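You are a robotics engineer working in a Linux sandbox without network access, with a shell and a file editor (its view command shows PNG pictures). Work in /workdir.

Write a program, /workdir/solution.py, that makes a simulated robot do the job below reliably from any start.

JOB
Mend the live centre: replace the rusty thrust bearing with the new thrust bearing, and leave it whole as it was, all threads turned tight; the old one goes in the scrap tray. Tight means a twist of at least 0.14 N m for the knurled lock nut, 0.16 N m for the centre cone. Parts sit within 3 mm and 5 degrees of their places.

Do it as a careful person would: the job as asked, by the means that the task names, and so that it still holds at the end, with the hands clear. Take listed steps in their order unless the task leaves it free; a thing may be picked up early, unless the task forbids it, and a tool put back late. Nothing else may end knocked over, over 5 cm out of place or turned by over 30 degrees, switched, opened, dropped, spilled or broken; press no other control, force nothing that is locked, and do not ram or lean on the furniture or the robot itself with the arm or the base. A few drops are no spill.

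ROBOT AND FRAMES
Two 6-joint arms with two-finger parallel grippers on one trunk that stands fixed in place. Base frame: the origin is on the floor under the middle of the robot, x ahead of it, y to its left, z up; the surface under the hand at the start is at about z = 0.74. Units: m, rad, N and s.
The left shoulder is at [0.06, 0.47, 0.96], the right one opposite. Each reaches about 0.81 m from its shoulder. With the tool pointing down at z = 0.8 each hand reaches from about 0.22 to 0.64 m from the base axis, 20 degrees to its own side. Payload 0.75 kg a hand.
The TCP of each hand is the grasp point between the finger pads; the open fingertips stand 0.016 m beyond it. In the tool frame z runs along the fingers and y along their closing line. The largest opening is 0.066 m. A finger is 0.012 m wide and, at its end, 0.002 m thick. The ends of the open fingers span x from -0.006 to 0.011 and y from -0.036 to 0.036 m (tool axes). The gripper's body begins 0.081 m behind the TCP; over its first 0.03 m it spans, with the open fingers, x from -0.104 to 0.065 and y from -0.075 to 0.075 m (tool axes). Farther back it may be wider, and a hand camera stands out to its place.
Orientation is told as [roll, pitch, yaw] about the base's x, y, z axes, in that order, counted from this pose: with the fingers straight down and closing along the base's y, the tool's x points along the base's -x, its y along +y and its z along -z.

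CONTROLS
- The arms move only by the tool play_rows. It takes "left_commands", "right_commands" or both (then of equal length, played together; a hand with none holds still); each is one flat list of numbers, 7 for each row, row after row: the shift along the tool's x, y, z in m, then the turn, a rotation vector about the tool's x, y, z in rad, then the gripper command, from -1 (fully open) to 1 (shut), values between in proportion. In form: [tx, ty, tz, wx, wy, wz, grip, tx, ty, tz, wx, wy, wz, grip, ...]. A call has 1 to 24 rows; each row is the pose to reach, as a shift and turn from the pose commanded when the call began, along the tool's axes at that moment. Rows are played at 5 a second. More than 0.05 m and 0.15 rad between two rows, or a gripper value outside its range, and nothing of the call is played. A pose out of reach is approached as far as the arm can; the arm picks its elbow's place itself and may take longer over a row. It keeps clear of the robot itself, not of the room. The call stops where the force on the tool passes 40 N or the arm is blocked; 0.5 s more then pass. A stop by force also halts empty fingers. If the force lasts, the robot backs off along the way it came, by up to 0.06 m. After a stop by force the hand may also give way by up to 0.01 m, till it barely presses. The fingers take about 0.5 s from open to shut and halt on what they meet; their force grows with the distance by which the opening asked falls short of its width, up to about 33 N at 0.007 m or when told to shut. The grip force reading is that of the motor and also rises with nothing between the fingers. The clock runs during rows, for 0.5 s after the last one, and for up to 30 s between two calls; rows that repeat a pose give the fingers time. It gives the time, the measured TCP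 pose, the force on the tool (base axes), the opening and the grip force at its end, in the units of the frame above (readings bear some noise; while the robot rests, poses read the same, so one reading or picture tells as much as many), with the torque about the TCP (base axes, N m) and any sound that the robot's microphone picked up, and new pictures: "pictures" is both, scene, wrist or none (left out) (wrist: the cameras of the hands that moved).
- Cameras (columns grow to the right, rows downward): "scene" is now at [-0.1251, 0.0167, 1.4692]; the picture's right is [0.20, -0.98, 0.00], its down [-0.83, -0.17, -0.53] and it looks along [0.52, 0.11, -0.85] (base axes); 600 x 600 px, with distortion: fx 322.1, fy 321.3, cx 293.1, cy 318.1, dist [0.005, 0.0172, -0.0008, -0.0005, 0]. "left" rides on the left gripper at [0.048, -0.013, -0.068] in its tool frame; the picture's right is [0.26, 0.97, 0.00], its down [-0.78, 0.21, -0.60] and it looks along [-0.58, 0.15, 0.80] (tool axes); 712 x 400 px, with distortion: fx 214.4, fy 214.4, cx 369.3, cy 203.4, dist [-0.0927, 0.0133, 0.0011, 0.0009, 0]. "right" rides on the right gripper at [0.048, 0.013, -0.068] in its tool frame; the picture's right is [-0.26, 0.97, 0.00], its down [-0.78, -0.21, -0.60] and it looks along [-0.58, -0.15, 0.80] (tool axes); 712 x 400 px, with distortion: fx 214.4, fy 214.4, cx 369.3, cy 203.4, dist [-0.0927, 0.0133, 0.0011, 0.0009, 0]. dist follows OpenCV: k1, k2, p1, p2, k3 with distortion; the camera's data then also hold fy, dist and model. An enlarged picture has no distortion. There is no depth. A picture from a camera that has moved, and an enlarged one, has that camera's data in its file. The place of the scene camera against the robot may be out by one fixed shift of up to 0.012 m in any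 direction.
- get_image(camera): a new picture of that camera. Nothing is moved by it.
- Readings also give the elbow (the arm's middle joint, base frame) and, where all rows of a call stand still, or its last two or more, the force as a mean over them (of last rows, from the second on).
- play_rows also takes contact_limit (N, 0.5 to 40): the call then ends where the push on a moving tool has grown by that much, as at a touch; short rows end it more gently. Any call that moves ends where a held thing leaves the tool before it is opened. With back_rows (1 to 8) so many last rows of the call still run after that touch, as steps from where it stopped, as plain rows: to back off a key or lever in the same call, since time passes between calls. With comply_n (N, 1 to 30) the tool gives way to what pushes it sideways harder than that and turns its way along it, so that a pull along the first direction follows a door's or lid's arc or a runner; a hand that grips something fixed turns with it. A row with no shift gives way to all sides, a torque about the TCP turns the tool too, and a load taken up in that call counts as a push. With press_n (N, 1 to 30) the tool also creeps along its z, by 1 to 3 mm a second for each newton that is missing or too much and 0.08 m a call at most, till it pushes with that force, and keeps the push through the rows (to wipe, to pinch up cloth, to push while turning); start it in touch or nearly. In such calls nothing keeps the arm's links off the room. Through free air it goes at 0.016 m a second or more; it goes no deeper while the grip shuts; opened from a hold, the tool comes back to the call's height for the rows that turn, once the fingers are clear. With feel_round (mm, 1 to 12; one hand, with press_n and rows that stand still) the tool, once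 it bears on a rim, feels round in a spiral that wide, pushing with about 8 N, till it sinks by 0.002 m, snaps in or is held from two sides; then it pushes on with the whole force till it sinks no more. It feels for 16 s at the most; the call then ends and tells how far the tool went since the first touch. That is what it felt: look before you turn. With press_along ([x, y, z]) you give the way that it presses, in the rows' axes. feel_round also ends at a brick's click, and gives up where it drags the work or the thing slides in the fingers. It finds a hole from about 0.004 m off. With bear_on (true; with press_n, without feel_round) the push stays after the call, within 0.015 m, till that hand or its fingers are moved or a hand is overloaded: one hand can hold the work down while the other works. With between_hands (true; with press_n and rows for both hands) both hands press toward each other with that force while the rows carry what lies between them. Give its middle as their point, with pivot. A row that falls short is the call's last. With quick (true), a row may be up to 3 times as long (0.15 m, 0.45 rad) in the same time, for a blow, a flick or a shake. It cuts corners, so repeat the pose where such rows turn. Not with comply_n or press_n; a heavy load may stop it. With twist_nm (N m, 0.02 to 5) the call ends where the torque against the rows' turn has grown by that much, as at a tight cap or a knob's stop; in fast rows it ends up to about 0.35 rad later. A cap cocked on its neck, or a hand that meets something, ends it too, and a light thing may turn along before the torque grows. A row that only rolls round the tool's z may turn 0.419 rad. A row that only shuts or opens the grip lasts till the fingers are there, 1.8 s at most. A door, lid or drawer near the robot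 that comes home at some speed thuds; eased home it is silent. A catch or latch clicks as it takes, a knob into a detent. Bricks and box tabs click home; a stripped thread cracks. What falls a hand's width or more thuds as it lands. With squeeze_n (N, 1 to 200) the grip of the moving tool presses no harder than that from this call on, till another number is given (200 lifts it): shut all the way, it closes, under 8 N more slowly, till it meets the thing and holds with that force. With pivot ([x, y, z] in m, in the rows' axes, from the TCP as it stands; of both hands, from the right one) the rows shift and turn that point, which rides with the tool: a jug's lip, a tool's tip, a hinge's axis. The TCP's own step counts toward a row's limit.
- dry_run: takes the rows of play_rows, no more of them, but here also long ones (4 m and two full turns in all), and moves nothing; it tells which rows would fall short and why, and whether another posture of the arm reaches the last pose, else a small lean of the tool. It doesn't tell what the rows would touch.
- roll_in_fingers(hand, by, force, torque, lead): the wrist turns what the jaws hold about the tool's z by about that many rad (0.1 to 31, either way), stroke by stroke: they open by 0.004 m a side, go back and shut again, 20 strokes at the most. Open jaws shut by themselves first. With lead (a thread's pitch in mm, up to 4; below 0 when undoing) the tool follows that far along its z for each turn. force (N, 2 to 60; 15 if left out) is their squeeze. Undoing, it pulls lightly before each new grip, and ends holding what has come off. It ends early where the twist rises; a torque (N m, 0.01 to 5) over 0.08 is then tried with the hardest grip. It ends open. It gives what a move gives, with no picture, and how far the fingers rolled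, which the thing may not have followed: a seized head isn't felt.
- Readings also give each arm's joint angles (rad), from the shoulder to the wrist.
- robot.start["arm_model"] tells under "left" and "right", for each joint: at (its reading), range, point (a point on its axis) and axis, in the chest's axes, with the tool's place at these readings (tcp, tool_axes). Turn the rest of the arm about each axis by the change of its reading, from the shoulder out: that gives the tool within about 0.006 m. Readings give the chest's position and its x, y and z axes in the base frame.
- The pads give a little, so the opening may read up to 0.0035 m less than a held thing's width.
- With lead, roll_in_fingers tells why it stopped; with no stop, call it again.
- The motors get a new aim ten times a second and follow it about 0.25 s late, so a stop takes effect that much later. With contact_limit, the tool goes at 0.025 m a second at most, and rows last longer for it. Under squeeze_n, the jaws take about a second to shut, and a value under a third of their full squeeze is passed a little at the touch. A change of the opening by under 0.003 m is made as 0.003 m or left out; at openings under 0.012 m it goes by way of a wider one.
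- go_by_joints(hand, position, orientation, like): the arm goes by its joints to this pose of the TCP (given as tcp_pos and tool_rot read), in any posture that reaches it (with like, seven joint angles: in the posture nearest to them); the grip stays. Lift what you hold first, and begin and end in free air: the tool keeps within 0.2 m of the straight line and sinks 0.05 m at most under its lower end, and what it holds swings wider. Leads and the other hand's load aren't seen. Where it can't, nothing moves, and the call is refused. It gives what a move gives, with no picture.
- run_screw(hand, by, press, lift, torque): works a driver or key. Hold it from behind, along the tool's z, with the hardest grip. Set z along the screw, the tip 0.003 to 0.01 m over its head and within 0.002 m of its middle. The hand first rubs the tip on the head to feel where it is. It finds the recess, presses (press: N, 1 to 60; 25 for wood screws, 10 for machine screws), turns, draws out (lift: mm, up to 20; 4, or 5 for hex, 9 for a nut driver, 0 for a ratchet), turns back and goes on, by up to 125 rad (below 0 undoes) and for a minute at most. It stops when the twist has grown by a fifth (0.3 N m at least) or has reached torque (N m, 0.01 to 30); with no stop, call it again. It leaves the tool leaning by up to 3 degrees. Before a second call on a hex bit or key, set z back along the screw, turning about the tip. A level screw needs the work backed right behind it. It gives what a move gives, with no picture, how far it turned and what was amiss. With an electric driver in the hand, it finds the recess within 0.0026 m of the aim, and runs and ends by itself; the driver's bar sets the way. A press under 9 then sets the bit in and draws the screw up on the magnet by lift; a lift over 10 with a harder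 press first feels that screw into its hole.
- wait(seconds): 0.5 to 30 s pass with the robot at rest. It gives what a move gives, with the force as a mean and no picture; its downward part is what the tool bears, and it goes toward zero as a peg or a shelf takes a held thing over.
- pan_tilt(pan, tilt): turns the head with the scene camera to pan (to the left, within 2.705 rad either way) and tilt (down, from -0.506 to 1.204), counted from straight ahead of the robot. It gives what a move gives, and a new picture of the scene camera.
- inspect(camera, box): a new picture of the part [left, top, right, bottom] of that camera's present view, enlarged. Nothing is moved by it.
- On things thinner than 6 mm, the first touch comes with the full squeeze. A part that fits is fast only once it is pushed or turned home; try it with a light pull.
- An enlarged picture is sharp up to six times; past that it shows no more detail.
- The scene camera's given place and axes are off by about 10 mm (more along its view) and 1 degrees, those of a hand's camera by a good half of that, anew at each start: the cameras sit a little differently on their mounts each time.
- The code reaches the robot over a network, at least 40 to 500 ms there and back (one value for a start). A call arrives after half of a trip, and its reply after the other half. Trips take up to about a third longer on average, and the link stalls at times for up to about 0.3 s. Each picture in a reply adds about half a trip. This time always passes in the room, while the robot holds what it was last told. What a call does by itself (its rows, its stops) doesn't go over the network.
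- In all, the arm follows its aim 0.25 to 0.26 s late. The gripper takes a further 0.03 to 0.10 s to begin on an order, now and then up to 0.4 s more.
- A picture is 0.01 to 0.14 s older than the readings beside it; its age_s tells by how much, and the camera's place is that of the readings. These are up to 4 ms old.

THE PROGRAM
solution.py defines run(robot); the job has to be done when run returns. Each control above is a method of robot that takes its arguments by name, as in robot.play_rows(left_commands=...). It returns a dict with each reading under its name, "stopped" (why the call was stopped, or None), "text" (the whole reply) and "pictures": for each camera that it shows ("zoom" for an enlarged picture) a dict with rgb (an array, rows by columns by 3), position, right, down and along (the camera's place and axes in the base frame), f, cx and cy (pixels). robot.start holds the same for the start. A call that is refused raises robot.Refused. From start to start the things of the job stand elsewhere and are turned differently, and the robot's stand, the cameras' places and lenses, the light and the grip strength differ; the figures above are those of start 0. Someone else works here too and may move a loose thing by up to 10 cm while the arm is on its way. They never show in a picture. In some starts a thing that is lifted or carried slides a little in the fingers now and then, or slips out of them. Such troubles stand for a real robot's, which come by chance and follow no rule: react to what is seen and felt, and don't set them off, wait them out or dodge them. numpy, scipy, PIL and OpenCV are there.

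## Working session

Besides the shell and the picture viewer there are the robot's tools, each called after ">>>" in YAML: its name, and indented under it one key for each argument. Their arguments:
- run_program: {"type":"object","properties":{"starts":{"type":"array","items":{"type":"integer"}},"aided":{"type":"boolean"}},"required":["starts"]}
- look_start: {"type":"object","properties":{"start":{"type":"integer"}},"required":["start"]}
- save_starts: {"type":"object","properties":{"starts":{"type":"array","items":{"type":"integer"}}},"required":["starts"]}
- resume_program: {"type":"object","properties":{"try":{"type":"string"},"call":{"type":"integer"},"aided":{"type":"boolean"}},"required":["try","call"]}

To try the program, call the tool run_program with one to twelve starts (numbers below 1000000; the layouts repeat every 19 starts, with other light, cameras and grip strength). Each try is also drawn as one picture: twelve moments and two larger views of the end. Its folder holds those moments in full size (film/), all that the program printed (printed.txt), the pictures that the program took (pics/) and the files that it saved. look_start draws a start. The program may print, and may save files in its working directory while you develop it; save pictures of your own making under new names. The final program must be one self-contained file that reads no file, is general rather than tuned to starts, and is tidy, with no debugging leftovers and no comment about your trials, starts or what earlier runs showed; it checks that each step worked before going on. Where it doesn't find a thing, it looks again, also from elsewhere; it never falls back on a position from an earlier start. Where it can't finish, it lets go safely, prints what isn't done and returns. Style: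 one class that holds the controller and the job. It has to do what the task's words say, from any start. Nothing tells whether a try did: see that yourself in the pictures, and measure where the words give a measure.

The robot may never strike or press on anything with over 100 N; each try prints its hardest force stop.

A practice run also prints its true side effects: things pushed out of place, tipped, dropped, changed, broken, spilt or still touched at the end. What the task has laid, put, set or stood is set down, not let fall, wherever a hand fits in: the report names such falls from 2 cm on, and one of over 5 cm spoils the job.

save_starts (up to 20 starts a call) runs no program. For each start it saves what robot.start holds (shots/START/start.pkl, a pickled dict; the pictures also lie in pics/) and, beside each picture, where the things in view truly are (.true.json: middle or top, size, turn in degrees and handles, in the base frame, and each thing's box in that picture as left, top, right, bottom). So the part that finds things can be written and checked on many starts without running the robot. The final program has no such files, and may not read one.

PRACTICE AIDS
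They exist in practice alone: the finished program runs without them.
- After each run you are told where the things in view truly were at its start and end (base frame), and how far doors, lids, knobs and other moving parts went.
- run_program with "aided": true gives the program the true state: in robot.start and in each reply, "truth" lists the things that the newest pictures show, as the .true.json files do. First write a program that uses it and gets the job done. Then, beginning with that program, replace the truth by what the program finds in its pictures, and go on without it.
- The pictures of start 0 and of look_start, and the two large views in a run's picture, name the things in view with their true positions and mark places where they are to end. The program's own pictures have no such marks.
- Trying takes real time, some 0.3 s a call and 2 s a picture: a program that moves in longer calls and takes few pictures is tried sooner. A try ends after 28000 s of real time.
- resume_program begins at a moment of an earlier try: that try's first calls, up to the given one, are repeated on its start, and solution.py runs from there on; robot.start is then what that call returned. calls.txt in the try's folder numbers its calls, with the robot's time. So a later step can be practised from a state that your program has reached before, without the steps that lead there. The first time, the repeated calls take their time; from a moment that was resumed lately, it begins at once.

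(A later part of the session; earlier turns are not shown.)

```bash
cd /workdir; sed -n 520,1010p dev/core.py
```

```text
            view.pose = self.tool(camera) @ self.mount(camera)
        return view

    def tint(self, view, weights):
        """How strongly each pixel shows a colour, with the camera's own cast taken out."""
        colours = cv2.GaussianBlur(log_colours(view.rgb), (0, 0), 1.0) - self.white[view.camera]
        return colours @ np.float32(weights)

    def blobs(self, view, weights):
        """The pixels of each patch of a colour, largest first."""
        labels, _ = ndimage.label(ndimage.binary_opening(self.tint(view, weights) > 1))
        sizes = np.bincount(labels.ravel())[1:]
        return [np.argwhere(labels == index + 1)[:, ::-1] for index in np.argsort(-sizes)[:8] if sizes[index] > 150]

    @staticmethod
    def on_level(view, pixel, height):
        ray = view.pose[:3, :3] @ np.r_[(pixel - view.centre) / view.f, 1]
        return view.pose[:3, 3] + ray * (height - view.pose[2, 3]) / ray[2]

    # ------------------------------------------------------------------ finding the things on the bench

    def find_plate(self, overview):
        """Find the base plate by its colour and the pattern of its screws."""
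        for blob in self.blobs(overview, PLATE_TINT):
            guess = self.on_level(overview, blob.mean(0), TABLE + SCREWS[0, 2])
            if not all(low < value < high for value, (low, high) in zip(guess, WORK_AREA)):
                continue
            view = self.look(overview.camera, guess + box_corners([0.2, 0.2, 0]), margin=0)
            heads = screw_heads(view, guess, 0.11)
            for yaw in sorted(np.arange(-1.56, 1.6, 0.06), key=abs):
                screws, found = pair_screws(heads, on_table(*guess[:2], yaw), 0.04, 0.006)
                if len(screws) >= 3:
                    fit = least_squares(lambda x: (apply(on_table(*x), screws) - found).ravel(), [*guess[:2], yaw])
                    self.plate = on_table(*fit.x)
                    return True
        return False

    def find_tray(self, view, tray):
        """Fit the tray's outline to the patch of its colour."""
        angles = np.arange(24) * np.pi / 12
        directions = np.array([np.cos(angles), np.sin(angles)])
        rounded = box_corners(np.subtract(tray.size, [0.007, 0.007, 0.005])) + UP * 0.005
        for blob in self.blobs(view, tray.tint)[:2]:
            extent = (blob @ directions).max(0)

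            def misfit(x):
                return (project(view, apply(on_table(*x), rounded)) @ directions).max(0) - extent

            guess = self.on_level(view, blob.mean(0), TABLE)
            fit = min((least_squares(misfit, [*guess[:2], yaw], loss='soft_l1', x_scale=[0.01, 0.01, 0.1])
                       for yaw in np.arange(6) * np.pi / 6), key=lambda result: result.cost)
            error = np.abs(fit.fun).mean() * np.linalg.norm(guess - view.pose[:3, 3]) / view.f
            self.dbg('tray', tray.name, fit.x, round(error, 4))
            if error < 0.004:
                self.trays[tray] = on_table(*fit.x)
                return True
        return False

    def find_leaflet(self, view):
        """Find the leaflet that stands behind the spindle, so as to keep clear of it."""
        def fit(pose, span, finest):
            return fit_outline(view, lambda eye: polygon(LEAFLET, 0.025), 0.2, pose, span, 0.006, finest)

        x, y = self.plate[:2, 3]
        poses = [fit(on_table(x + 0.22, y, yaw), [0.14, 0.2, 0, 0, 0, 0], 1) for yaw in np.arange(-0.5, 0.51, 0.04)]
        pose, score = fit(max(poses, key=lambda found: found[1])[0], [0.01, 0.01, 0, 0, 0, 0.04], 0.003)
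        self.dbg('leaflet', pose[:2, 3], turn_vector(pose[:3, :3])[2].round(2), round(score, 2))
        if score > 0.25:
            self.leaflet = pose

    def find_bare_spots(self, view):
        """Note where the table's top is seen with nothing on it."""
        spots = grid(np.arange(0.26, 0.56, 0.02), np.arange(-0.14, 0.3, 0.02), [TABLE])
        patch = grid(*[np.linspace(-0.033, 0.033, 9)] * 2, [0])
        grey = cv2.GaussianBlur(log_colours(view.rgb).mean(2), (0, 0), 1.5)
        shades = np.nan_to_num(sample(grey, project(view, spots[:, None] + patch)))
        table = np.percentile(shades[np.abs(spots[:, 0] - self.plate[0, 3]) < 0.06], 65)
        self.bare_spots = spots[(np.ptp(shades, axis=1) < 0.16) & (np.abs(shades.mean(1) - table) < 0.22)]

    def find_loose_parts(self, view):
        """Look whether the parts on the bench still lie at their places; one that is hidden keeps its place."""
        last = {part: self.places.pop(part) for part in list(self.places) if not self.on_spindle(part)}
        missing = [part for part in last if not self.see(view.camera, part, self.resting(last[part]), [0.012, 0.012, 0])]
        self.places.update({part: last[part] for part in missing if not self.search(view, part)})

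    def lookouts(self):
        """Views of the whole bench, one after another: from the head, and then from the hands."""
        area = np.r_[grid(*WORK_AREA, [TABLE]), [[0.85, 0.15, 1.02]]]
        for hand in SHOULDERS:
            self.park(hand)
        if self.calibrated:
            self.calibrate_scene()
        yield self.look('scene', area, margin=0)
        for hand, x, y, yaw in LOOKOUTS:
            self.make_ready(hand)
            self.set_opening(hand, 0)
            self.travel(hand, upright([x, y, 1.0], yaw))
            yield self.look(hand, area, margin=0)

    def survey(self):
        """Look where the trays, the leaflet and the loose parts now are."""
        wanted = [PARTS_TRAY, SCRAP_TRAY]
        for view in self.lookouts():
            if view.camera == 'scene':
                self.find_leaflet(view)
                self.find_bare_spots(view)
            wanted = [tray for tray in wanted if not self.find_tray(view, tray)]
            if view.camera == 'scene':
                self.find_loose_parts(view)
            if not wanted:
                return
        if wanted[-1] not in self.trays:
            raise RuntimeError(f'the {wanted[-1].name} was not found')

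    def look_at_part(self, camera, part, place, span):
        """The pose within span of place in which the picture best shows the part, and how well."""
        size = [2 * part.radius + 0.008] * 2 + [part.height - part.point]
        if part in self.tilts:
            size = [max(size[0], part.height)] * 3
        view = self.look(camera, place - UP * span[2] + box_corners(size + 2 * np.array(span)))
        if part in self.tilts:
            pose, score = fit_fallen(view, part, place, span)
        else:
            pose, score = fit_part(view, part, frame(place), [*span, 0, 0, 0], self.stem(place))
        face = apply(pose, circle((part.radius + part.bore) / 2, part.height - part.point / 2))
        warmth = np.median(np.nan_to_num(sample(self.tint(view, (1, 0, -1)), project(view, face))))
        self.dbg('see', camera, part.name, place_and_tilt(part, pose)[0], 'score %.2f warm %.2f tilt %.0f' % (score, warmth, np.degrees(np.arccos(pose[2, 2].clip(-1, 1)))), part=part, at=pose)
        return pose, score * (part.warmth[0] < warmth < part.warmth[1] or abs(pose[2, 2]) < 0.3 and part is BALL)

    def note(self, part, pose):
        self.places[part], tilt = place_and_tilt(part, pose)
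        if part in self.tilts:
            self.tilts[part] = tilt

    def see(self, camera, part, place, span):
        """Note the part's place if it is seen near the given one."""
        pose, score = self.look_at_part(camera, part, place, span)
        if score > GOOD_FIT:
            self.note(part, pose)
        return score > GOOD_FIT

    def look_at_spindle(self, part):
        """The place of a part on the spindle, or None if it isn't seen there."""
        self.locate('left')
        self.tilts.pop(part, None)
        low, high = part.seat - 0.003, SPINDLE_TOP
        pose, score = self.look_at_part('left', part, self.on_axis((low + high) / 2), [0, 0, (high - low) / 2])
        return pose[:3, 3] if score > FAIR_FIT else None

    def search_spindle(self, part):
        """Look down on the spindle, from up to three sides, for a part; its place is noted if it is there."""
        self.make_ready('left')
        self.set_opening('left', FULL_OPENING)
        over = self.on_axis(self.travel_height())
        self.places.pop(part, None)
        for twist in (0, 1.5, -1.5):
            self.travel('left', upright(over, self.yaw_at('left', over, twist)))
            if (place := self.look_at_spindle(part)) is not None:
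                self.places[part] = place
                return True
        return False

    def unexplained(self, view):
        """Where a view may show a lost part: off the known things and, for the head, where something has changed."""
        mask = np.ones(view.rgb.shape[:2], np.uint8)
        if view.camera == 'scene' and self.first_view:
            scale = view.f / self.first_view.f
            warp = np.c_[scale * np.eye(2), view.centre - scale * self.first_view.centre]
            before = cv2.warpAffine(self.first_view.rgb, warp, mask.shape[::-1], flags=cv2.INTER_CUBIC)
            change = cv2.GaussianBlur(log_colours(view.rgb) - log_colours(before), (0, 0), 1.0)
            changed = np.abs(change - np.median(change, axis=(0, 1))).max(2) > 0.12
            mask[:] = ndimage.binary_dilation(ndimage.binary_opening(changed, iterations=2), iterations=6)
        for points in self.bodies():
            points = points[apply(inverse(view.pose), points)[:, 2] > 0.02]
            if len(points):
                cv2.fillConvexPoly(mask, cv2.convexHull(project(view, points).round().astype(np.int32)), 0)
        return mask

    def search(self, view, part):
        """Look over a view for a part that lies on the bench, and then closely at the likeliest places."""
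        view = SimpleNamespace(**dict(vars(view), fields={}, mask=self.unexplained(view)))
        patch = grid(*[np.linspace(-0.03, 0.03, 7)] * 2, [0.01])
        candidates = [fit_tilts(view, part, self.resting(tile), [0.031, 0.031, 0])[0]
                      for tile in grid(*[np.arange(low, high, 0.06) for low, high in WORK_AREA], [TABLE])
                      if np.nansum(sample(np.float32(view.mask), project(view, tile + patch)))]
        self.tilts.setdefault(part, NO_TILT)
        span = max(0.006, 0.2 * part.height)
        best, bar = None, GOOD_FIT + 0.03
        for rough, _ in sorted(candidates, key=lambda candidate: -candidate[1])[:6]:
            pose, score = self.look_at_part(view.camera, part, self.resting(place_and_tilt(part, rough)[0]), [span, span, 0])
            place = place_and_tilt(part, pose)[0]
            score -= 0.08 * sum(apart(way.place, place) < 0.02 for way in self.misses)
            if score > bar and apart([self.plate[:3, 3], *self.places.values()], place).min() > 0.018:
                best, bar = pose, score
        if best is not None:
            self.note(part, best)
        return best is not None

    def where(self, part):
        """The place of a part, which is searched for if it isn't known."""
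        if part in self.places or any(self.search(view, part) for view in self.lookouts()) or self.search_spindle(part):
            return self.places[part]
        raise RuntimeError(f'the {part.name} was not found')

    def on_axis(self, height):
        return np.r_[self.plate[:2, 3], height]

    def stem(self, place):
        """How far the spindle reaches up through a part at this place."""
        return max(SPINDLE_TOP - place[2], 0) if apart(place, self.plate[:3, 3]) < 0.01 else 0

    def on_spindle(self, part):
        return part in self.places and apart(self.places[part], self.plate[:3, 3]) < 0.01

    def resting(self, place):
        """The point under place on which a part would rest."""
        floors = [(self.plate, size, TABLE + size[2]) for size in (PLATE_SIZE, BLOCK_SIZE)]
        floors += [(pose, tray.size, TRAY_FLOOR) for tray, pose in self.trays.items()]
        heights = [height for pose, size, height in floors if within(pose, size, place)]
        return np.r_[place[:2], max(heights, default=TABLE)]

    # ------------------------------------------------------------------ calibration

    def calibrate_mount(self, hand):
        """Find how the hand's camera sits on its mount, from the outline of the fingers."""
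        shots = []
        for width in (0.02, FULL_OPENING):
            self.set_opening(hand, width)
            view = self.look(hand, apply(self.tool(hand), finger_outline(0.06)[0]), margin=32)
            shots.append((view, view.rgb.astype(np.float32).mean(2), *finger_outline(self.opening(hand))))
        shifts = grid(*[np.linspace(-0.018, 0.018, 25)] * 3)
        contrast = 0
        for view, grey, points, tangents in shots:
            _, across = normals(view, points, tangents, self.nominal_mount[hand])
            pixels = project(view, points - shifts[:, None], self.nominal_mount[hand])
            soft = cv2.GaussianBlur(np.log(grey + 20), (0, 0), 3)
            contrast += np.nan_to_num(sample(soft, pixels + 5 * across) - sample(soft, pixels - 5 * across)).mean(1)
        error = np.r_[shifts[contrast.argmax()], 0, 0, 0]

        def misfit(error):
            return np.concatenate([((project(view, points, self.mount(hand, error)) - found) * across).sum(1)
                                   for view, points, found, across in edges])

        for reach in (10, 5, 3):
            edges = []
            for view, grey, points, tangents in shots:
                pixels, across = normals(view, points, tangents, self.mount(hand, error))
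                ticks = np.arange(-reach, reach + 0.1, 0.25)
                profile = sample(grey, pixels[:, None] + ticks[:, None] * across[:, None])
                slope = np.nan_to_num(ndimage.gaussian_filter1d(profile, 3, axis=1, order=1, mode='nearest'))
                seen = slope.max(1) > 1.5
                edges.append((view, points[seen], (pixels + ticks[slope.argmax(1), None] * across)[seen], across[seen]))
            error = least_squares(lambda x: np.r_[misfit(x) / 0.7, x / MOUNT_SPREAD], error,
                                  loss='soft_l1', x_scale=MOUNT_SPREAD).x
        self.mount_error[hand] = error
        self.dbg('mount', hand, error[:3] * 1e3, np.degrees(error[3:]), (np.abs(misfit(error)) < 1).sum())
        return (np.abs(misfit(error)) < 1).sum() > 60

    def look_at_plate(self, camera, slack):
        """A view of the base plate, with a note of which screws it shows, and where."""
        view = self.look(camera, apply(self.plate, SCREWS + np.sign(SCREWS) * [slack + 0.006, slack + 0.006, 0]), 2)
        heads = screw_heads(view, self.on_axis(TABLE + SCREWS[0, 2]), 0.075 + slack)
        view.screws, found = pair_screws(heads, self.plate, slack, 0.001 + 0.3 * slack)
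        view.pixels = project(view, found)
        return view

    @staticmethod
    def screw_misfit(view, plate, camera):
        return (project(view, apply(plate, view.screws), camera) - view.pixels).ravel() / 0.2

    def calibrate_joints(self, hand, views):
        """Fit the joints' offsets, and the mount once more, to views of the screws. The left arm places the plate."""
        spread = np.r_[[0.0004] * 3, [0.004] * 3, [0.02] * 6, [0.02 if hand == 'left' else 1e-5] * 3,
                       np.tile(PLAY_SPREAD, len(views))]
        lever = FINGERTIP * UP - self.mount(hand)[:3, 3]

        def unpack(x):
            x = x * spread
            mount_error = self.mount_error[hand] + np.r_[x[:3] - np.cross(x[3:6], lever), x[3:6]]
            return mount_error, x[6:12], nudge(self.plate, np.r_[x[12:14], 0, 0, 0, x[14]]), x[15:].reshape(-1, 6)

        def misfit(x):
            mount_error, joints, plate, plays = unpack(x)
            mount = self.mount(hand, mount_error)
            return np.concatenate([self.screw_misfit(view, plate, nudge(view.reading, view.jacobian @ (joints + play)) @ mount)
                                   for view, play in zip(views, plays)] + [x])

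        fit = least_squares(misfit, np.zeros(len(spread)), loss='soft_l1', f_scale=2, max_nfev=60)
        self.dbg('joints', hand, np.degrees(unpack(fit.x)[0][3:]).round(1), np.degrees(unpack(fit.x)[1]).round(1), unpack(fit.x)[2][:2, 3], 'cost %.0f' % fit.cost, [len(v.screws) for v in views])
        if fit.cost > 25 * len(views):
            return False
        self.mount_error[hand], self.joint_error[hand], self.plate, plays = unpack(fit.x)
        self.play[hand] = plays[-1]
        return True

    def calibrate(self, hand):
        """Calibrate a hand's camera and the arm's joints from viewpoints near the plate."""
        distance = apart(self.plate[:3, 3], SHOULDERS[hand])
        outward = self.yaw_at(hand, self.plate[:3, 3])
        views, mounted = [], False
        for attempt in range(3):
            stand = frame(SHOULDERS[hand] * [1, 1, 0], turn(UP * outward))
            stand = stand @ frame([min(distance - 0.035, 0.5) - 0.02 * attempt, 0, 0])
            for x, y, z, twist, lean in VIEWPOINTS:
                self.travel(hand, upright(apply(stand, [x, y, z]), outward + twist * (1 if distance < 0.6 else 0.45), lean))
                mounted = mounted or self.calibrate_mount(hand)
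                views.append(self.look_at_plate(hand, 0.06))
            views = [view for view in views if len(view.screws) >= 3]
            if mounted and len(views) >= 3 and self.calibrate_joints(hand, views):
                self.calibrated.add(hand)
                return
        raise RuntimeError(f'the {hand} arm could not be calibrated')

    def calibrate_scene(self):
        """Bring the scene camera into line with the left arm, by the plate's screws."""
        view = self.look_at_plate('scene', 0.045)
        if len(view.screws) >= 3:
            spread = np.repeat([0.01, 0.015], 3)
            fit = least_squares(lambda x: np.r_[self.screw_misfit(view, self.plate, nudge(view.reading, x * spread)), x],
                                np.zeros(6))
            self.scene_error = fit.x * spread

    def locate(self, hand):
        """Take up the joints' present play from a view of the plate."""
        view = self.look_at_plate(hand, 0.012)
        if len(view.screws):
            spread = np.r_[PLAY_SPREAD[0], 0.004, 0.004, 1.5 * PLAY_SPREAD[3:]]

            def misfit(x):
                tool = nudge(view.reading, view.jacobian @ (self.joint_error[hand] + x * spread))
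                return np.r_[self.screw_misfit(view, self.plate, tool @ self.mount(hand)), x]

            fit = least_squares(misfit, self.play[hand] / spread, loss='soft_l1', f_scale=2)
            self.play[hand] = fit.x * spread
        self.dbg('  locate', len(view.screws), np.degrees(self.play[hand]).round(2), round(fit.cost, 1) if len(view.screws) else '')

    # ------------------------------------------------------------------ motion

    def play_rows(self, hand, steps, **options):
        """Play twists along the tool's axes; tells whether a touch or twist that was asked for ended them."""
        commands = [float(value) for step in steps for value in (*step, self.grip[hand])]
        stopped = self.call('play_rows', **{hand + '_commands': commands}, **options)['stopped'] or ''
        self.command[hand] = self.command[hand] @ frame(steps[-1][:3], turn(steps[-1][3:]))
        if stopped or np.abs(self.command[hand] - self.reading[hand]).max() > 0.12:
            self.command[hand], self.side[hand] = self.reading[hand], np.zeros(6)
        if self.holds(hand) and ('left the tool' in stopped or self.opening(hand) < self.held.part.radius):
            part = self.held.part
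            if apart(self.held_place(), self.plate[:3, 3]) < 0.05:
                self.places[part] = self.on_axis(part.seat + part.thread)
            self.held = None
            raise RuntimeError(f'the {part.name} slipped out of the fingers')
        if stopped and 'asked' not in stopped:
            raise RuntimeError(stopped)
        return bool(stopped)

    def play_twists(self, hand, twists, **options):
        """Play twists along the base's axes."""
        axes = self.command[hand][:3, :3]
        return self.play_rows(hand, [np.r_[twist[:3] @ axes, twist[3:] @ axes] for twist in twists], **options)

    def take_slack(self, hand, twist):
        """The extra command that takes each joint across its band of friction ahead of this twist."""
        jacobian = self.jacobian(hand)
        joints = np.linalg.solve(jacobian.T @ jacobian + 1e-5 * np.eye(6), jacobian.T @ twist)
        change = (np.sign(joints) - self.side[hand]) * np.minimum(np.abs(joints) / 0.003, 1)
        self.side[hand] = self.side[hand] + change
        return jacobian @ (SLACK * change)

    def shift(self, hand, twist, step=0.025, **options):
        """Move smoothly by a twist; tells whether a touch ended the move."""
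        count = int(np.ceil(max(np.linalg.norm(twist[:3]) / step, np.linalg.norm(twist[3:]) / 0.08, 1))) + 1
        calls = -(-count // 23)
        share = np.linspace(0, 1, -(-count // calls) + 1)
        share = share * share * (3 - 2 * share)
        for _ in range(calls):
            slack = self.take_slack(hand, twist)
            if options and np.linalg.norm(slack[:3]) > 0.002:
                self.play_twists(hand, [0.8 * slack])
                slack *= 0.2
            if self.play_twists(hand, slack + np.outer(share, twist / calls), **options):
                return True
            self.take_slack(hand, twist)
        return False

    def offset(self, hand, goal):
        tool = self.tool(hand)
        return np.r_[goal[:3, 3] - tool[:3, 3], turn_vector(goal[:3, :3] @ tool[:3, :3].T)]

    def move(self, hand, goal, **options):
        return self.shift(hand, self.offset(hand, self.within_reach(hand, goal)), **options)

    def hop(self, hand, twist):
        """Correct the pose by way of a small rise, so that each joint's friction always ends on the same side."""
        if np.linalg.norm(twist[:3]) > 0.025 or np.linalg.norm(twist[3:]) > 0.12:
            self.shift(hand, twist)
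            return
        if np.linalg.norm(twist[:3]) < 0.0015:
            twist = 0.7 * twist
        rise = self.jacobian(hand) @ HOP
        top = twist + rise + self.take_slack(hand, twist + rise)
        end = top - rise + self.take_slack(hand, -rise)
        self.play_twists(hand, [0.5 * top, top, top] + [end + rise * share ** 2 for share in np.linspace(1, 0, 8)])

    def spin(self, hand, angle, rise=0.0, pace=0.4, **options):
        """Turn the tool about its own axis; positive is clockwise seen from above."""
        shares = np.linspace(0, 1, int(abs(angle) / pace) + 2)[1:]
        return self.play_rows(hand, np.outer(shares, [0, 0, -rise, 0, 0, angle]), **options)

    def set_opening(self, hand, width, squeeze=200):
        """Move the fingers, with each joint's command in the middle of its band of friction, so that the arm stays."""
        relief = self.jacobian(hand) @ (-SLACK * self.side[hand])
        self.side[hand] = np.zeros(6)
        if relief.any():
            self.play_twists(hand, [relief])
        self.grip[hand] = float(np.clip(1 - 2 * width / FULL_OPENING, -1, 1))
        self.play_rows(hand, np.zeros((2, 6)), squeeze_n=squeeze)

    @staticmethod
    def yaw_at(hand, place, twist=0.0):
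        """The tool's yaw over a place with the wrist turned by twist from its middle."""
        return bearing(SHOULDERS[hand], place) + twist

    def within_reach(self, hand, goal):
        """The pose, leant outward about the fingertips or the held part as far as the arm's length asks."""
        pivot = apply(goal, self.held.pose[:3, 3] if self.holds(hand) else FINGERTIP * UP)
        lean = turn(turn(UP * self.yaw_at(hand, pivot)) @ [0, -0.01, 0])
        for _ in range(40):
            if stretch(hand, goal) < REACH:
                break
            goal = frame(pivot - lean @ pivot, lean) @ goal
        return goal

    def travel_height(self):
        """The height of the TCP at which the hand, and what it holds, clears all on the bench."""
        tops = [place[2] + part.height for part, place in self.places.items()]
        if CONE not in self.places and not self.held:
            tops.append(CONE.seat + CONE.thread + CONE.height)
        below = np.linalg.norm(self.held.pose[:3, 3]) + 0.016 * abs(self.held.lean) if self.held else FINGERTIP
        return max(SPINDLE_TOP, *tops) + 0.016 + below

    def rise(self, hand):
        for _ in range(3):
            missing = self.travel_height() - self.tool(hand)[2, 3]
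            if missing > 0.005:
                self.move(hand, raised(self.tool(hand), missing), step=0.015)

    def travel(self, hand, goal):
        """Go up, across and down to a pose."""
        self.rise(hand)
        over = raised(goal, max(self.travel_height() - goal[2, 3], 0))
        twist = wrist_joints(hand, over)[2]
        if abs(twist - self.wrist_angle(hand)) > 1.2:
            self.spin(hand, self.wrist_angle(hand) - twist)
        self.move(hand, raised(over, 0.025 * apart(over[:3, 3], self.tool(hand)[:3, 3])))
        if over[2, 3] > goal[2, 3]:
            twist = self.offset(hand, self.within_reach(hand, over))
            if np.linalg.norm(twist[:2]) > 0.008:
                self.shift(hand, twist)
            self.move(hand, goal, step=0.015)

    def park(self, hand):
        if np.linalg.norm(self.tool(hand)[:3, 3] - PARKED[hand]) > 0.04:
            self.travel(hand, upright(PARKED[hand], self.yaw_at(hand, PARKED[hand])))

    def make_ready(self, hand):
        """Take the other arm out of the way, and calibrate this one when it is first used."""
        self.park('right' if hand == 'left' else 'left')
        if self.plate is not None and hand not in self.calibrated:
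            self.calibrate(hand)

    def align(self, goal, tolerance=0.0006):
        """Bring the left tool to a pose near the spindle, judged by the plate's screws."""
        goal = self.within_reach('left', goal)
        for attempt in range(10):
            self.locate('left')
            twist = self.offset('left', goal)
            self.dbg('  align', (twist[:3] * 1e3).round(1), np.degrees(twist[3:]).round(1))
            error = max(np.linalg.norm(twist[:2]), abs(twist[2]) - 0.0005, np.linalg.norm(twist[3:5]) / 25)
            if error < tolerance + 0.00017 * attempt:
                return
            self.hop('left', twist)
        raise RuntimeError('the hand could not be brought into line with the spindle')

    # ------------------------------------------------------------------ planning

    def tilt(self, part):
        return self.tilts.get(part, NO_TILT)

    def bodies(self, without=None):
        """Points on the spindle, on the leaflet and on each part but one."""
        base = TABLE + BLOCK_SIZE[2]
```

```bash
cd /workdir; sed -n 1010,1490p dev/core.py
```

```text
        base = TABLE + BLOCK_SIZE[2]
        bodies = [self.on_axis(base) + cylinder(0.021, NEW.seat - base), self.on_axis(base) + cylinder(0.007, SPINDLE_TOP - base)]
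        bodies += [apply(lying(part, place, self.tilt(part)), cylinder(part.radius, part.height))
                   for part, place in self.places.items() if part is not without]
        if self.leaflet is not None:
            shares = grid(np.linspace(0, 1, 36), np.linspace(0, 1, 26))
            bodies.append(apply(self.leaflet, LEAFLET[0] + shares @ (LEAFLET[[1, 3]] - LEAFLET[0])))
        return bodies

    def obstacles(self, without):
        """Points on all that stands on the bench, but for one part, and on the edge of the robot's own deck."""
        points = self.bodies(without) + [apply(self.plate, box_walls(size)) for size in (PLATE_SIZE, BLOCK_SIZE)]
        points += [apply(pose, box_walls(tray.size)) for tray, pose in self.trays.items()]
        points.append(DECK_EDGE + grid([0, -0.03], np.arange(-0.4, 0.75, 0.01), [0, -0.02, -0.04]))
        return np.concatenate(points)

    def plan(self, hand, part, spots, leans, margin=0.018, tilt=NO_TILT):
        """The best way for a hand to be at a part on one of the spots (pairs of cost and place), or None.

        A tilted part is gripped across its level diameter, with a lean that lets the hand set it upright.
        """
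        obstacles = self.obstacles(part)
        yaws = bearing((0, 0), tilt) + np.array([-1, 1]) * np.pi / 2 if tilt.any() else np.arange(48) * np.pi / 24
        usual = self.held.lean if self.holds(hand) else 0
        best = None
        for base, place, lean in sorted(((cost + abs(lean - usual), place, lean) for cost, place in spots for lean in leans),
                                        key=lambda option: option[0]):
            if best and base > best.cost:
                break
            near = obstacles[apart(obstacles, place) < 0.22]
            for yaw in yaws:
                tool = self.carry_pose(place, yaw, lean) if self.holds(hand) else grasp_pose(part, place, yaw, lean, tilt=tilt)
                roll, bend, twist = wrist_joints(hand, tool)
                cost = base + 0.05 * abs(twist) + 0.2 * abs(roll) + 2 * max(abs(righting_lean(part, tilt, yaw, lean)) - 1.05, 0)
                cost += sum(0.6 for way in self.misses if apart(way.place, place) < 0.02 and np.cos(way.yaw - yaw) > 0.8)
                easy = 0.23 < stretch(hand, tool) < REACH and abs(roll) < 1.5 and 0.35 < bend < 2.05 and abs(twist) < 2.62
                if easy and not (best and best.cost < cost):
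                    gap = clearance(tool, 2 * part.radius + margin, near)
                    cost += 30 * max(0.022 - gap, 0)
                    if gap > 0.002 and not (best and best.cost < cost):
                        best = SimpleNamespace(hand=hand, part=part, place=place, tilt=tilt, yaw=yaw, lean=lean, cost=cost, gap=gap)
        return best

    def free_spots(self, part, places, room):
        """Those of the places that have room round them."""
        obstacles = self.obstacles(part)
        return [place for place in places if apart(obstacles, place).min() > part.radius + room]

    def tray_spots(self, tray, part):
        if tray not in self.trays:
            return []
        reach = np.array(tray.size[:2]) / 2 - tray.inset
        places = apply(self.trays[tray], grid(*[np.linspace(-half, half, tray.rows) for half in reach], [TRAY_FLOOR - TABLE]))
        return self.free_spots(part, places, 0.014)

    def plan_standing(self, spots):
        """The way to set the held part down: upright, else so that it rocks upright, else as it lay."""
        part, lean = self.held.part, self.held.lean
        rocking = LEANS[np.abs(LEANS - lean) < 0.6 * np.arctan(2 * part.radius / part.height)]
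        for leans in ([lean], rocking, [self.held.gripped]):
            if way := self.plan(self.held.hand, part, spots, leans):
                return way
        return None

    def plan_resting(self):
        """Where to put the held part by: on the parts tray, the tall cone at the back, or else on the bare table."""
        part = self.held.part
        spots = [((-1 if part is CONE else 0.5) * place[:2].sum(), place) for place in self.tray_spots(PARTS_TRAY, part)]
        return self.plan_standing(spots + [(1.2, place) for place in self.free_spots(part, self.bare_spots, 0.03)])

    def plan_handover(self, taker):
        """Where to put the held part for a hand to take it up again upright."""
        part = self.held.part
        obstacles = self.obstacles(part)
        places = self.free_spots(part, self.bare_spots, 0.02) + self.tray_spots(PARTS_TRAY, part)
        return self.plan_standing([(8 * max(apart(place, SHOULDERS[taker]) - 0.53, 0)
                                    + 8 * max(0.08 - apart(obstacles, place).min(), 0), place) for place in places])

    # ------------------------------------------------------------------ handling parts

    def holds(self, hand):
        return self.held is not None and self.held.hand == hand

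    def held_place(self):
        return apply(self.tool(self.held.hand), self.held.pose[:3, 3])

    def carry_pose(self, place, yaw, lean=None):
        """The tool's pose that holds the part at a place: upright, or else as it is with the tool at the given lean."""
        heading = turn(UP * yaw)
        tilt = NO_TILT if lean is None else heading @ [0, self.held.lean - lean, 0]
        return lying(self.held.part, place, tilt) @ frame(axes=heading) @ inverse(self.held.pose)

    def heading(self, hand):
        """The tool's yaw."""
        return bearing((0, 0), self.tool(hand)[:3, 1]) - np.pi / 2

    def grasp(self, hand, part, lean, squeeze=200):
        """Shut the fingers; tells whether they then hold something as wide as the part."""
        self.set_opening(hand, 0, squeeze)
        self.dbg('  grasp', part.name, self.opening(hand), part=part)
        if not -0.004 < self.opening(hand) - 2 * part.radius < 0.0015:
            self.set_opening(hand, 2 * part.radius + 0.018)
            return False
        tilt = self.tilts.pop(part, NO_TILT)
        middle = apply(inverse(self.tool(hand)), self.places.pop(part) + UP * middle_height(part, tilt)) * [1, 0, 1]
        righting = righting_lean(part, tilt, self.heading(hand), lean)
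        pose = frame(middle, upright(UP, 0, righting)[:3, :3].T) @ frame(-UP * part.height / 2)
        self.held = SimpleNamespace(hand=hand, part=part, gripped=lean, lean=righting, pose=pose)
        self.misses = []
        return True

    def release(self, margin=0.018):
        hand, part = self.held.hand, self.held.part
        self.places[part], self.held = self.held_place(), None
        self.set_opening(hand, 2 * part.radius + margin)

    def measure_hold(self):
        """Look how the part now sits in the fingers; gives how far it has moved there."""
        hand, part, before = self.held.hand, self.held.part, self.held.pose
        size = [2 * part.radius + 0.016] * 2 + [part.height - part.point + 0.008]
        view = self.look(hand, apply(self.tool(hand) @ before, box_corners(size) - UP * 0.004))
        view.pose = self.mount(hand)
        stem = self.stem(self.held_place())
        pose, score = fit_part(view, part, before, [0.006, 0.0005, 0.008, 0, 0, 0], stem)
        tipped, better = fit_part(view, part, pose, [0.003, 0, 0.003, 0, 0.25, 0], stem)
        self.dbg('  hold', part.name, (pose[:3, 3] * 1e3).round(1), round(score, 2), (tipped[:3, 3] * 1e3).round(1), round(better, 2), 'tip %.1f' % np.degrees(turn_vector(tipped[:3, :3] @ before[:3, :3].T)[1]), part=part, at=self.tool(hand) @ pose)
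        if better > score + 0.04:
            pose, score = tipped, better
        if score > FAIR_FIT:
            self.held.pose = pose
        return np.linalg.norm(self.held.pose[:2, 3] - before[:2, 3])

    def pick(self, way):
        """Take a part up from the bench, steering by the hand's camera, unless a close look calls for another way."""
        if not way:
            raise RuntimeError('there is no way to reach the part')
        hand, part = way.hand, way.part
        self.dbg('pick', way.hand, part.name, way.place, way.tilt, 'yaw %.2f lean %.1f gap %.3f cost %.2f' % (way.yaw, way.lean, way.gap, way.cost))

        def swerve():
            tilt = self.tilt(part)
            return (bearing((0, 0), tilt) - way.yaw) % np.pi - np.pi / 2 if tilt.any() else 0

        def pose_over(height):
            return grasp_pose(part, self.places[part] + UP * height, way.yaw + swerve(), way.lean, tilt=self.tilt(part))

        self.make_ready(hand)
        self.set_opening(hand, 2 * part.radius + 0.018)
        above = 0.035 if way.tilt.any() else max(0.035, part.height - part.hold + 0.03)
        self.places[part] = way.place
        self.travel(hand, pose_over(above))
        if not self.see(hand, part, way.place, [0.02, 0.02, 0.006]):
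            del self.places[part]
            self.misses.append(way)
            raise RuntimeError(f'the {part.name} is not where it was')
        change = righting_lean(part, self.tilt(part), way.yaw, way.lean) - righting_lean(part, way.tilt, way.yaw, way.lean)
        if apart(self.places[part], way.place) > 0.012 or abs(swerve()) > 0.3 or abs(change) > 0.3:
            return
        self.hop(hand, self.offset(hand, self.within_reach(hand, pose_over(above))))
        self.move(hand, pose_over(0.004), step=0.008)
        for attempt in range(6):
            self.see(hand, part, self.places[part], [0.006, 0.006, 0.004])
            twist = self.offset(hand, pose_over(0))
            self.dbg('  pick', (twist[:3] * 1e3).round(1), np.degrees(twist[3:]).round(1))
            if np.abs(twist[:3]).max() < 0.001 + 0.0003 * attempt:
                break
            self.hop(hand, twist)
        if not self.grasp(hand, part, way.lean):
            self.misses.append(way)
            raise RuntimeError(f'the fingers missed the {part.name}')
        self.move(hand, raised(self.tool(hand), 0.02 + 0.002 * part.weight), step=0.006)
        self.measure_hold()

    def check_tray(self, hand, tray, place):
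        """Make sure, by its colour, that the tray is still there all round the place."""
        view = self.look(hand, apply(self.trays[tray], box_corners(tray.size)), margin=20)
        pixels = np.argwhere(ndimage.binary_opening(self.tint(view, tray.tint) > 1, iterations=2))[:, ::-1]
        rim = project(view, place + circle(0.022))
        if len(pixels) < 100 or any(cv2.pointPolygonTest(cv2.convexHull(pixels.astype(np.float32)), tuple(point), False) < 0
                                    for point in rim):
            raise RuntimeError(f'the {tray.name} is not where it was')

    def put_down(self, way):
        """Lower the held part till it touches, let it go and see that it lies there."""
        if not way:
            raise RuntimeError('there is no free place within reach')
        hand, part = way.hand, way.part
        self.dbg('put', way.hand, part.name, way.place, 'yaw %.2f lean %.1f gap %.3f cost %.2f' % (way.yaw, way.lean, way.gap, way.cost))
        goal = self.carry_pose(way.place, way.yaw, way.lean)
        self.travel(hand, raised(goal, 0.045))
        for tray, pose in self.trays.items():
            if within(pose, tray.size, way.place):
                self.check_tray(hand, tray, way.place)
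        self.hop(hand, self.offset(hand, self.within_reach(hand, raised(goal, 0.035))))
        for push in (4, 5, 6, 7, 8):
            touched = self.move(hand, raised(goal, -0.014), step=0.004, contact_limit=push)
            height = -self.offset(hand, goal)[2]
            self.dbg('  down', touched, round(height, 4), part=part)
            if height < 0.001 * (push + 1):
                break
        else:
            raise RuntimeError(f'the {part.name} met something on its way down')
        self.release(0.01)
        self.move(hand, raised(self.tool(hand), 0.025), step=0.008)
        if not self.see(hand, part, self.resting(self.places[part]), [0.02, 0.02, 0.004]):
            del self.places[part]

    def take(self, hand, part, leans=SMALL_LEANS):
        """Get a part into a hand with one of the leans; what lies tilted or far off is first set upright within reach."""
        for _ in range(10):
            if self.holds(hand) and np.isclose(leans, self.held.lean).any():
                return
            if self.held:
                self.put_down(self.plan_handover(hand))
                continue
            spots, tilt = [(0, self.resting(self.where(part)))], self.tilt(part)
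            way = None if tilt.any() else self.plan(hand, part, spots, leans)
            if not way or way.gap < 0.005:
                ways = [way for arm in SHOULDERS if (way := self.plan(arm, part, spots, LEANS, tilt=tilt))]
                way = min(ways, key=lambda way: way.cost + 0.15 * (way.hand != hand), default=None)
            self.pick(way)
        raise RuntimeError(f'the {part.name} could not be brought within reach')

    # ------------------------------------------------------------------ work at the spindle

    def spindle_leans(self, part):
        """The leans with which the left arm is long enough to hold a part over the spindle."""
        over = self.on_axis(SPINDLE_TOP + 0.006)
        poses = {lean: grasp_pose(part, over, self.yaw_at('left', over), lean) for lean in SMALL_LEANS}
        return [lean for lean in poses if stretch('left', poses[lean]) < REACH - 0.01] or [0.3]

    def spindle_pose(self, part, twist, lean):
        """The left tool's pose for gripping a part on the spindle; a threaded one is gripped on the tool's axis."""
        place = self.on_axis(self.places[part][2])
        return grasp_pose(part, place, self.yaw_at('left', place, twist), lean, 0.0005 if part.thread else 0.003)

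    def reach_down(self, part, twist, lean=0):
        """Lower the open fingers round a part on the spindle."""
        self.make_ready('left')
        goal = self.spindle_pose(part, twist, lean)
        over = raised(goal, self.travel_height() - goal[2, 3])
        self.travel('left', over)
        self.set_opening('left', 2 * part.radius + 0.02)
        self.align(over, 0.002)
        self.move('left', raised(goal, 0.002), step=0.01)

    def grasp_on_spindle(self, part, twist, lean=0, squeeze=200):
        for extra in (0, 0.0015, 0.003):
            self.align(raised(self.spindle_pose(part, twist, lean), extra), 0.001)
            if self.grasp('left', part, lean, squeeze):
                return
        raise RuntimeError(f'the fingers missed the {part.name} on the spindle')

    def comes_away(self):
        """Pull lightly on the held part; tells whether it followed."""
        start = self.tool('left')[2, 3]
        pull = np.r_[(0.013 + 0.0008 * self.held.part.weight) * UP, 0, 0, 0]
        self.shift('left', pull, step=0.006)
        self.dbg('  pull', round(self.tool('left')[2, 3] - start, 4), self.state['left_force'][2], part=self.held.part)
        if self.tool('left')[2, 3] > start + 0.011 or -self.state['left_force'][2] < 11 + 0.5 * self.held.part.weight:
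            return True
        self.play_twists('left', [-pull])
        return False

    def unscrew(self, part):
        """Turn a part off its thread, stroke by stroke; it ends in the fingers."""
        height = self.places[part][2]
        gain = PITCH * WRIST_TURN / np.pi
        stopped, limit = height > part.seat + part.thread - gain, LOOSENING
        self.reach_down(part, -WRIST_TURN)
        for _ in range(int(part.thread / gain) + 7):
            self.grasp_on_spindle(part, -WRIST_TURN)
            if stopped and self.comes_away():
                return
            start = self.wrist_angle('left')
            stopped = self.spin('left', start - WRIST_TURN, rise=gain, pace=0.35, twist_nm=limit)
            height += PITCH * (self.wrist_angle('left') - start) / (2 * np.pi)
            limit = LOOSENING if stopped else LOOSENING / 2
            self.dbg('  undo', stopped, round(height, 4), part=part)
            if height > part.seat + part.thread - 0.0005 and self.comes_away():
                return
            self.release()
            self.places[part] = self.on_axis(min(height, part.seat + part.thread))
            self.spin('left', self.wrist_angle('left') + WRIST_TURN)
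        raise RuntimeError(f'the {part.name} does not come loose')

    def lift_off(self, part):
        """Take the topmost part off the spindle; it ends in the left hand."""
        lean = self.spindle_leans(part)[0]
        if part.thread:
            self.unscrew(part)
        if part is CONE and lean:
            self.push_down()
            self.release()
        if not self.held:
            self.reach_down(part, 0, lean)
            self.grasp_on_spindle(part, 0, lean)
        for height in (NUT.seat + 0.004, SPINDLE_TOP + 0.014, SPINDLE_TOP + 0.014):
            missing = height - self.held_place()[2]
            if missing > 0.005:
                self.move('left', raised(self.tool('left'), missing), step=0.008)
                if -self.state['left_force'][2] > 24:
                    raise RuntimeError(f'the {part.name} sticks on the spindle')
        self.measure_hold()

    def push_down(self):
        """Lower the held part along the spindle; tells whether it reached its seat or the start of its thread."""
        part = self.held.part
        rest, yaw = part.seat + part.thread, self.heading('left')
        for push in (5, 6, 8, 10, 12):
            self.move('left', self.carry_pose(self.on_axis(rest - 0.006), yaw), step=0.004, contact_limit=push)
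            self.locate('left')
            self.measure_hold()
            height = self.held_place()[2]
            self.dbg('  pushed', push, round(height, 4), part=part)
            if not rest + 0.002 < height < SPINDLE_TOP - 0.003:
                break
        return height <= rest + 0.002

    def slip_on(self, part):
        """Bring the held part over the spindle, lower it and let it go."""
        yaw = self.yaw_at('left', self.plate[:3, 3])
        self.travel('left', self.carry_pose(self.on_axis(SPINDLE_TOP + 0.014), yaw))
        for _ in range(4):
            self.measure_hold()
            self.align(self.carry_pose(self.on_axis(SPINDLE_TOP + 0.006), yaw))
            if self.measure_hold() < 0.001:
                if self.push_down():
                    self.release()
                    self.places[part] = self.on_axis(part.seat + part.thread)
                    return
                self.rise('left')
        raise RuntimeError(f'the {part.name} does not go onto the spindle')

    def twist_on_tool(self):
        """The torque against a clockwise turn of the left tool."""
        return -np.dot(self.state['left_ft_torque'], self.reading['left'][:3, 2])

    def tighten(self, idle):
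        """Turn on in small steps with the hardest grip; tells whether the twist rose well over what is asked."""
        asked = self.held.part.tight
        self.set_opening('left', 0)
        twists = [0, 0]
        while len(twists) < 42 and self.wrist_angle('left') > -WRIST_TURN - 0.2:
            self.play_rows('left', [[0, 0, 0, 0, 0, 0.02]] * 2)
            twists.append(self.twist_on_tool() - idle)
            if np.mean(twists[-3:]) > 1.75 * asked:
                self.dbg('  tighten', round(idle, 2), np.round(twists, 2))
                return True
        self.dbg('  tighten NOT', round(idle, 2), np.round(twists, 2))
        return len(twists) > 30 and np.convolve(twists, np.ones(8) / 8).max() > 1.25 * asked

    def screw_down(self, part):
        """Run a part down its thread, stroke by stroke, and tighten it."""
        gain = PITCH * WRIST_TURN / np.pi
        idle = [0.03]
        for _ in range(int(part.thread / gain) + 7):
            self.spin('left', self.wrist_angle('left') - WRIST_TURN)
            height = self.places[part][2]
            self.grasp_on_spindle(part, WRIST_TURN, squeeze=0.33 / part.radius)
            self.shift('left', np.r_[-0.002 * UP, 0, 0, 0])
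            stopped = self.spin('left', self.wrist_angle('left') + WRIST_TURN - 0.1, -gain, pace=0.35, twist_nm=0.1)
            self.dbg('  stroke', stopped, round(self.twist_on_tool(), 2), self.wrist_angle('left'), part=part)
            tight = False
            if stopped:
                place = self.look_at_spindle(part)
                seated = (height if place is None else place[2]) < part.seat + SEATED
                tight = seated and self.tighten(np.median(idle))
            else:
                idle.append(self.twist_on_tool())
                height -= gain
            self.release()
            self.places[part] = self.on_axis(max(height, part.seat))
            if tight:
                return
        raise RuntimeError(f'the {part.name} does not come tight')

    # ------------------------------------------------------------------ the job

    def prepare(self):
        """Find the live centre and all round it."""
        self.lenses['scene'].update(self.call('pan_tilt', pan=0.2, tilt=0.92)['pictures']['scene'], rgb=None)
        if not any(self.find_plate(view) for view in self.lookouts()):
            raise RuntimeError('the live centre was not found')
        self.make_ready('left')
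        self.places = {part: self.on_axis(part.seat) for part in (RUSTY, SPACER, BALL, NUT, CONE)}
        self.survey()
        self.where(NEW)
        self.first_view = next(self.lookouts())

    def take_off(self, part):
        self.where(part)
        if self.on_spindle(part):
            self.lift_off(part)
            self.put_down(self.plan_resting())

    def scrap(self, part):
        self.where(part)
        if self.on_spindle(part):
            self.lift_off(part)
        for _ in range(3):
            if not self.held and within(self.trays[SCRAP_TRAY], SCRAP_TRAY.size, self.where(part)):
                return
            centre = self.trays[SCRAP_TRAY][:3, 3]
            spots = [(8 * apart(place, centre), place) for place in self.tray_spots(SCRAP_TRAY, part)]
            ways = [way for hand in SHOULDERS if (way := self.plan(hand, part, spots, LEANS[np.abs(LEANS) < 0.55], margin=0.01))]
            way = min(ways, key=lambda way: way.cost + 0.5 * (way.hand == 'right'), default=None)
            if way:
                self.take(way.hand, part)
            self.put_down(way)
        raise RuntimeError(f'the {part.name} is not in the scrap tray')

    def fit(self, part):
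        height = self.where(part)[2]
        if not self.on_spindle(part):
            self.take('left', part, self.spindle_leans(part))
            self.slip_on(part)
        elif height > part.seat + part.thread + SEATED:
            self.reach_down(part, 0)
            self.grasp_on_spindle(part, 0)
            self.slip_on(part)
        elif part.thread:
            self.reach_down(part, WRIST_TURN)
        if part.thread:
            self.screw_down(part)
        if not self.search_spindle(part) or self.places[part][2] > part.seat + SEATED:
            raise RuntimeError(f'the {part.name} is not seen on its seat')
        self.places[part] = self.on_axis(part.seat)

    def let_go(self):
        """Leave what is held in a safe place: on the spindle if it is on it, or else on the bench."""
        if self.held and self.stem(self.held_place()) > 0.004:
            self.push_down()
            self.release()
        if self.held:
            self.survey()
            self.put_down(self.plan_resting())

    def recover(self, part):
        """After a failed step: free the hands, and look where the part and all else now are."""
        self.let_go()
        if self.on_spindle(part):
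            self.search_spindle(part)
        self.survey()

    def persist(self, step, part):
        for attempt in range(7):
            try:
                self.dbg('STEP', step.__name__, part.name, attempt)
                if attempt:
                    self.recover(part)
                return step(part)
            except RuntimeError as trouble:
                print(f'Trouble: {trouble}.')
        raise RuntimeError('the step failed again and again')

    def mend(self):
        steps = [(self.take_off, part) for part in (CONE, NUT, BALL, SPACER)] + [(self.scrap, RUSTY)]
        steps += [(self.fit, part) for part in (NEW, SPACER, BALL, NUT, CONE)]
        try:
            self.prepare()
            while steps:
                self.persist(*steps[0])
                steps.pop(0)
        except RuntimeError as trouble:
            print(f'Stopped: {trouble}. Not done:', ', '.join(f'{step.__name__} {part.name}' for step, part in steps))
        try:
            self.let_go()
            for hand in SHOULDERS:
                self.park(hand)
        except RuntimeError as trouble:
            print(f'The hands could not be cleared: {trouble}.')


def run(robot):
    LiveCentreRepair(robot).mend()
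```

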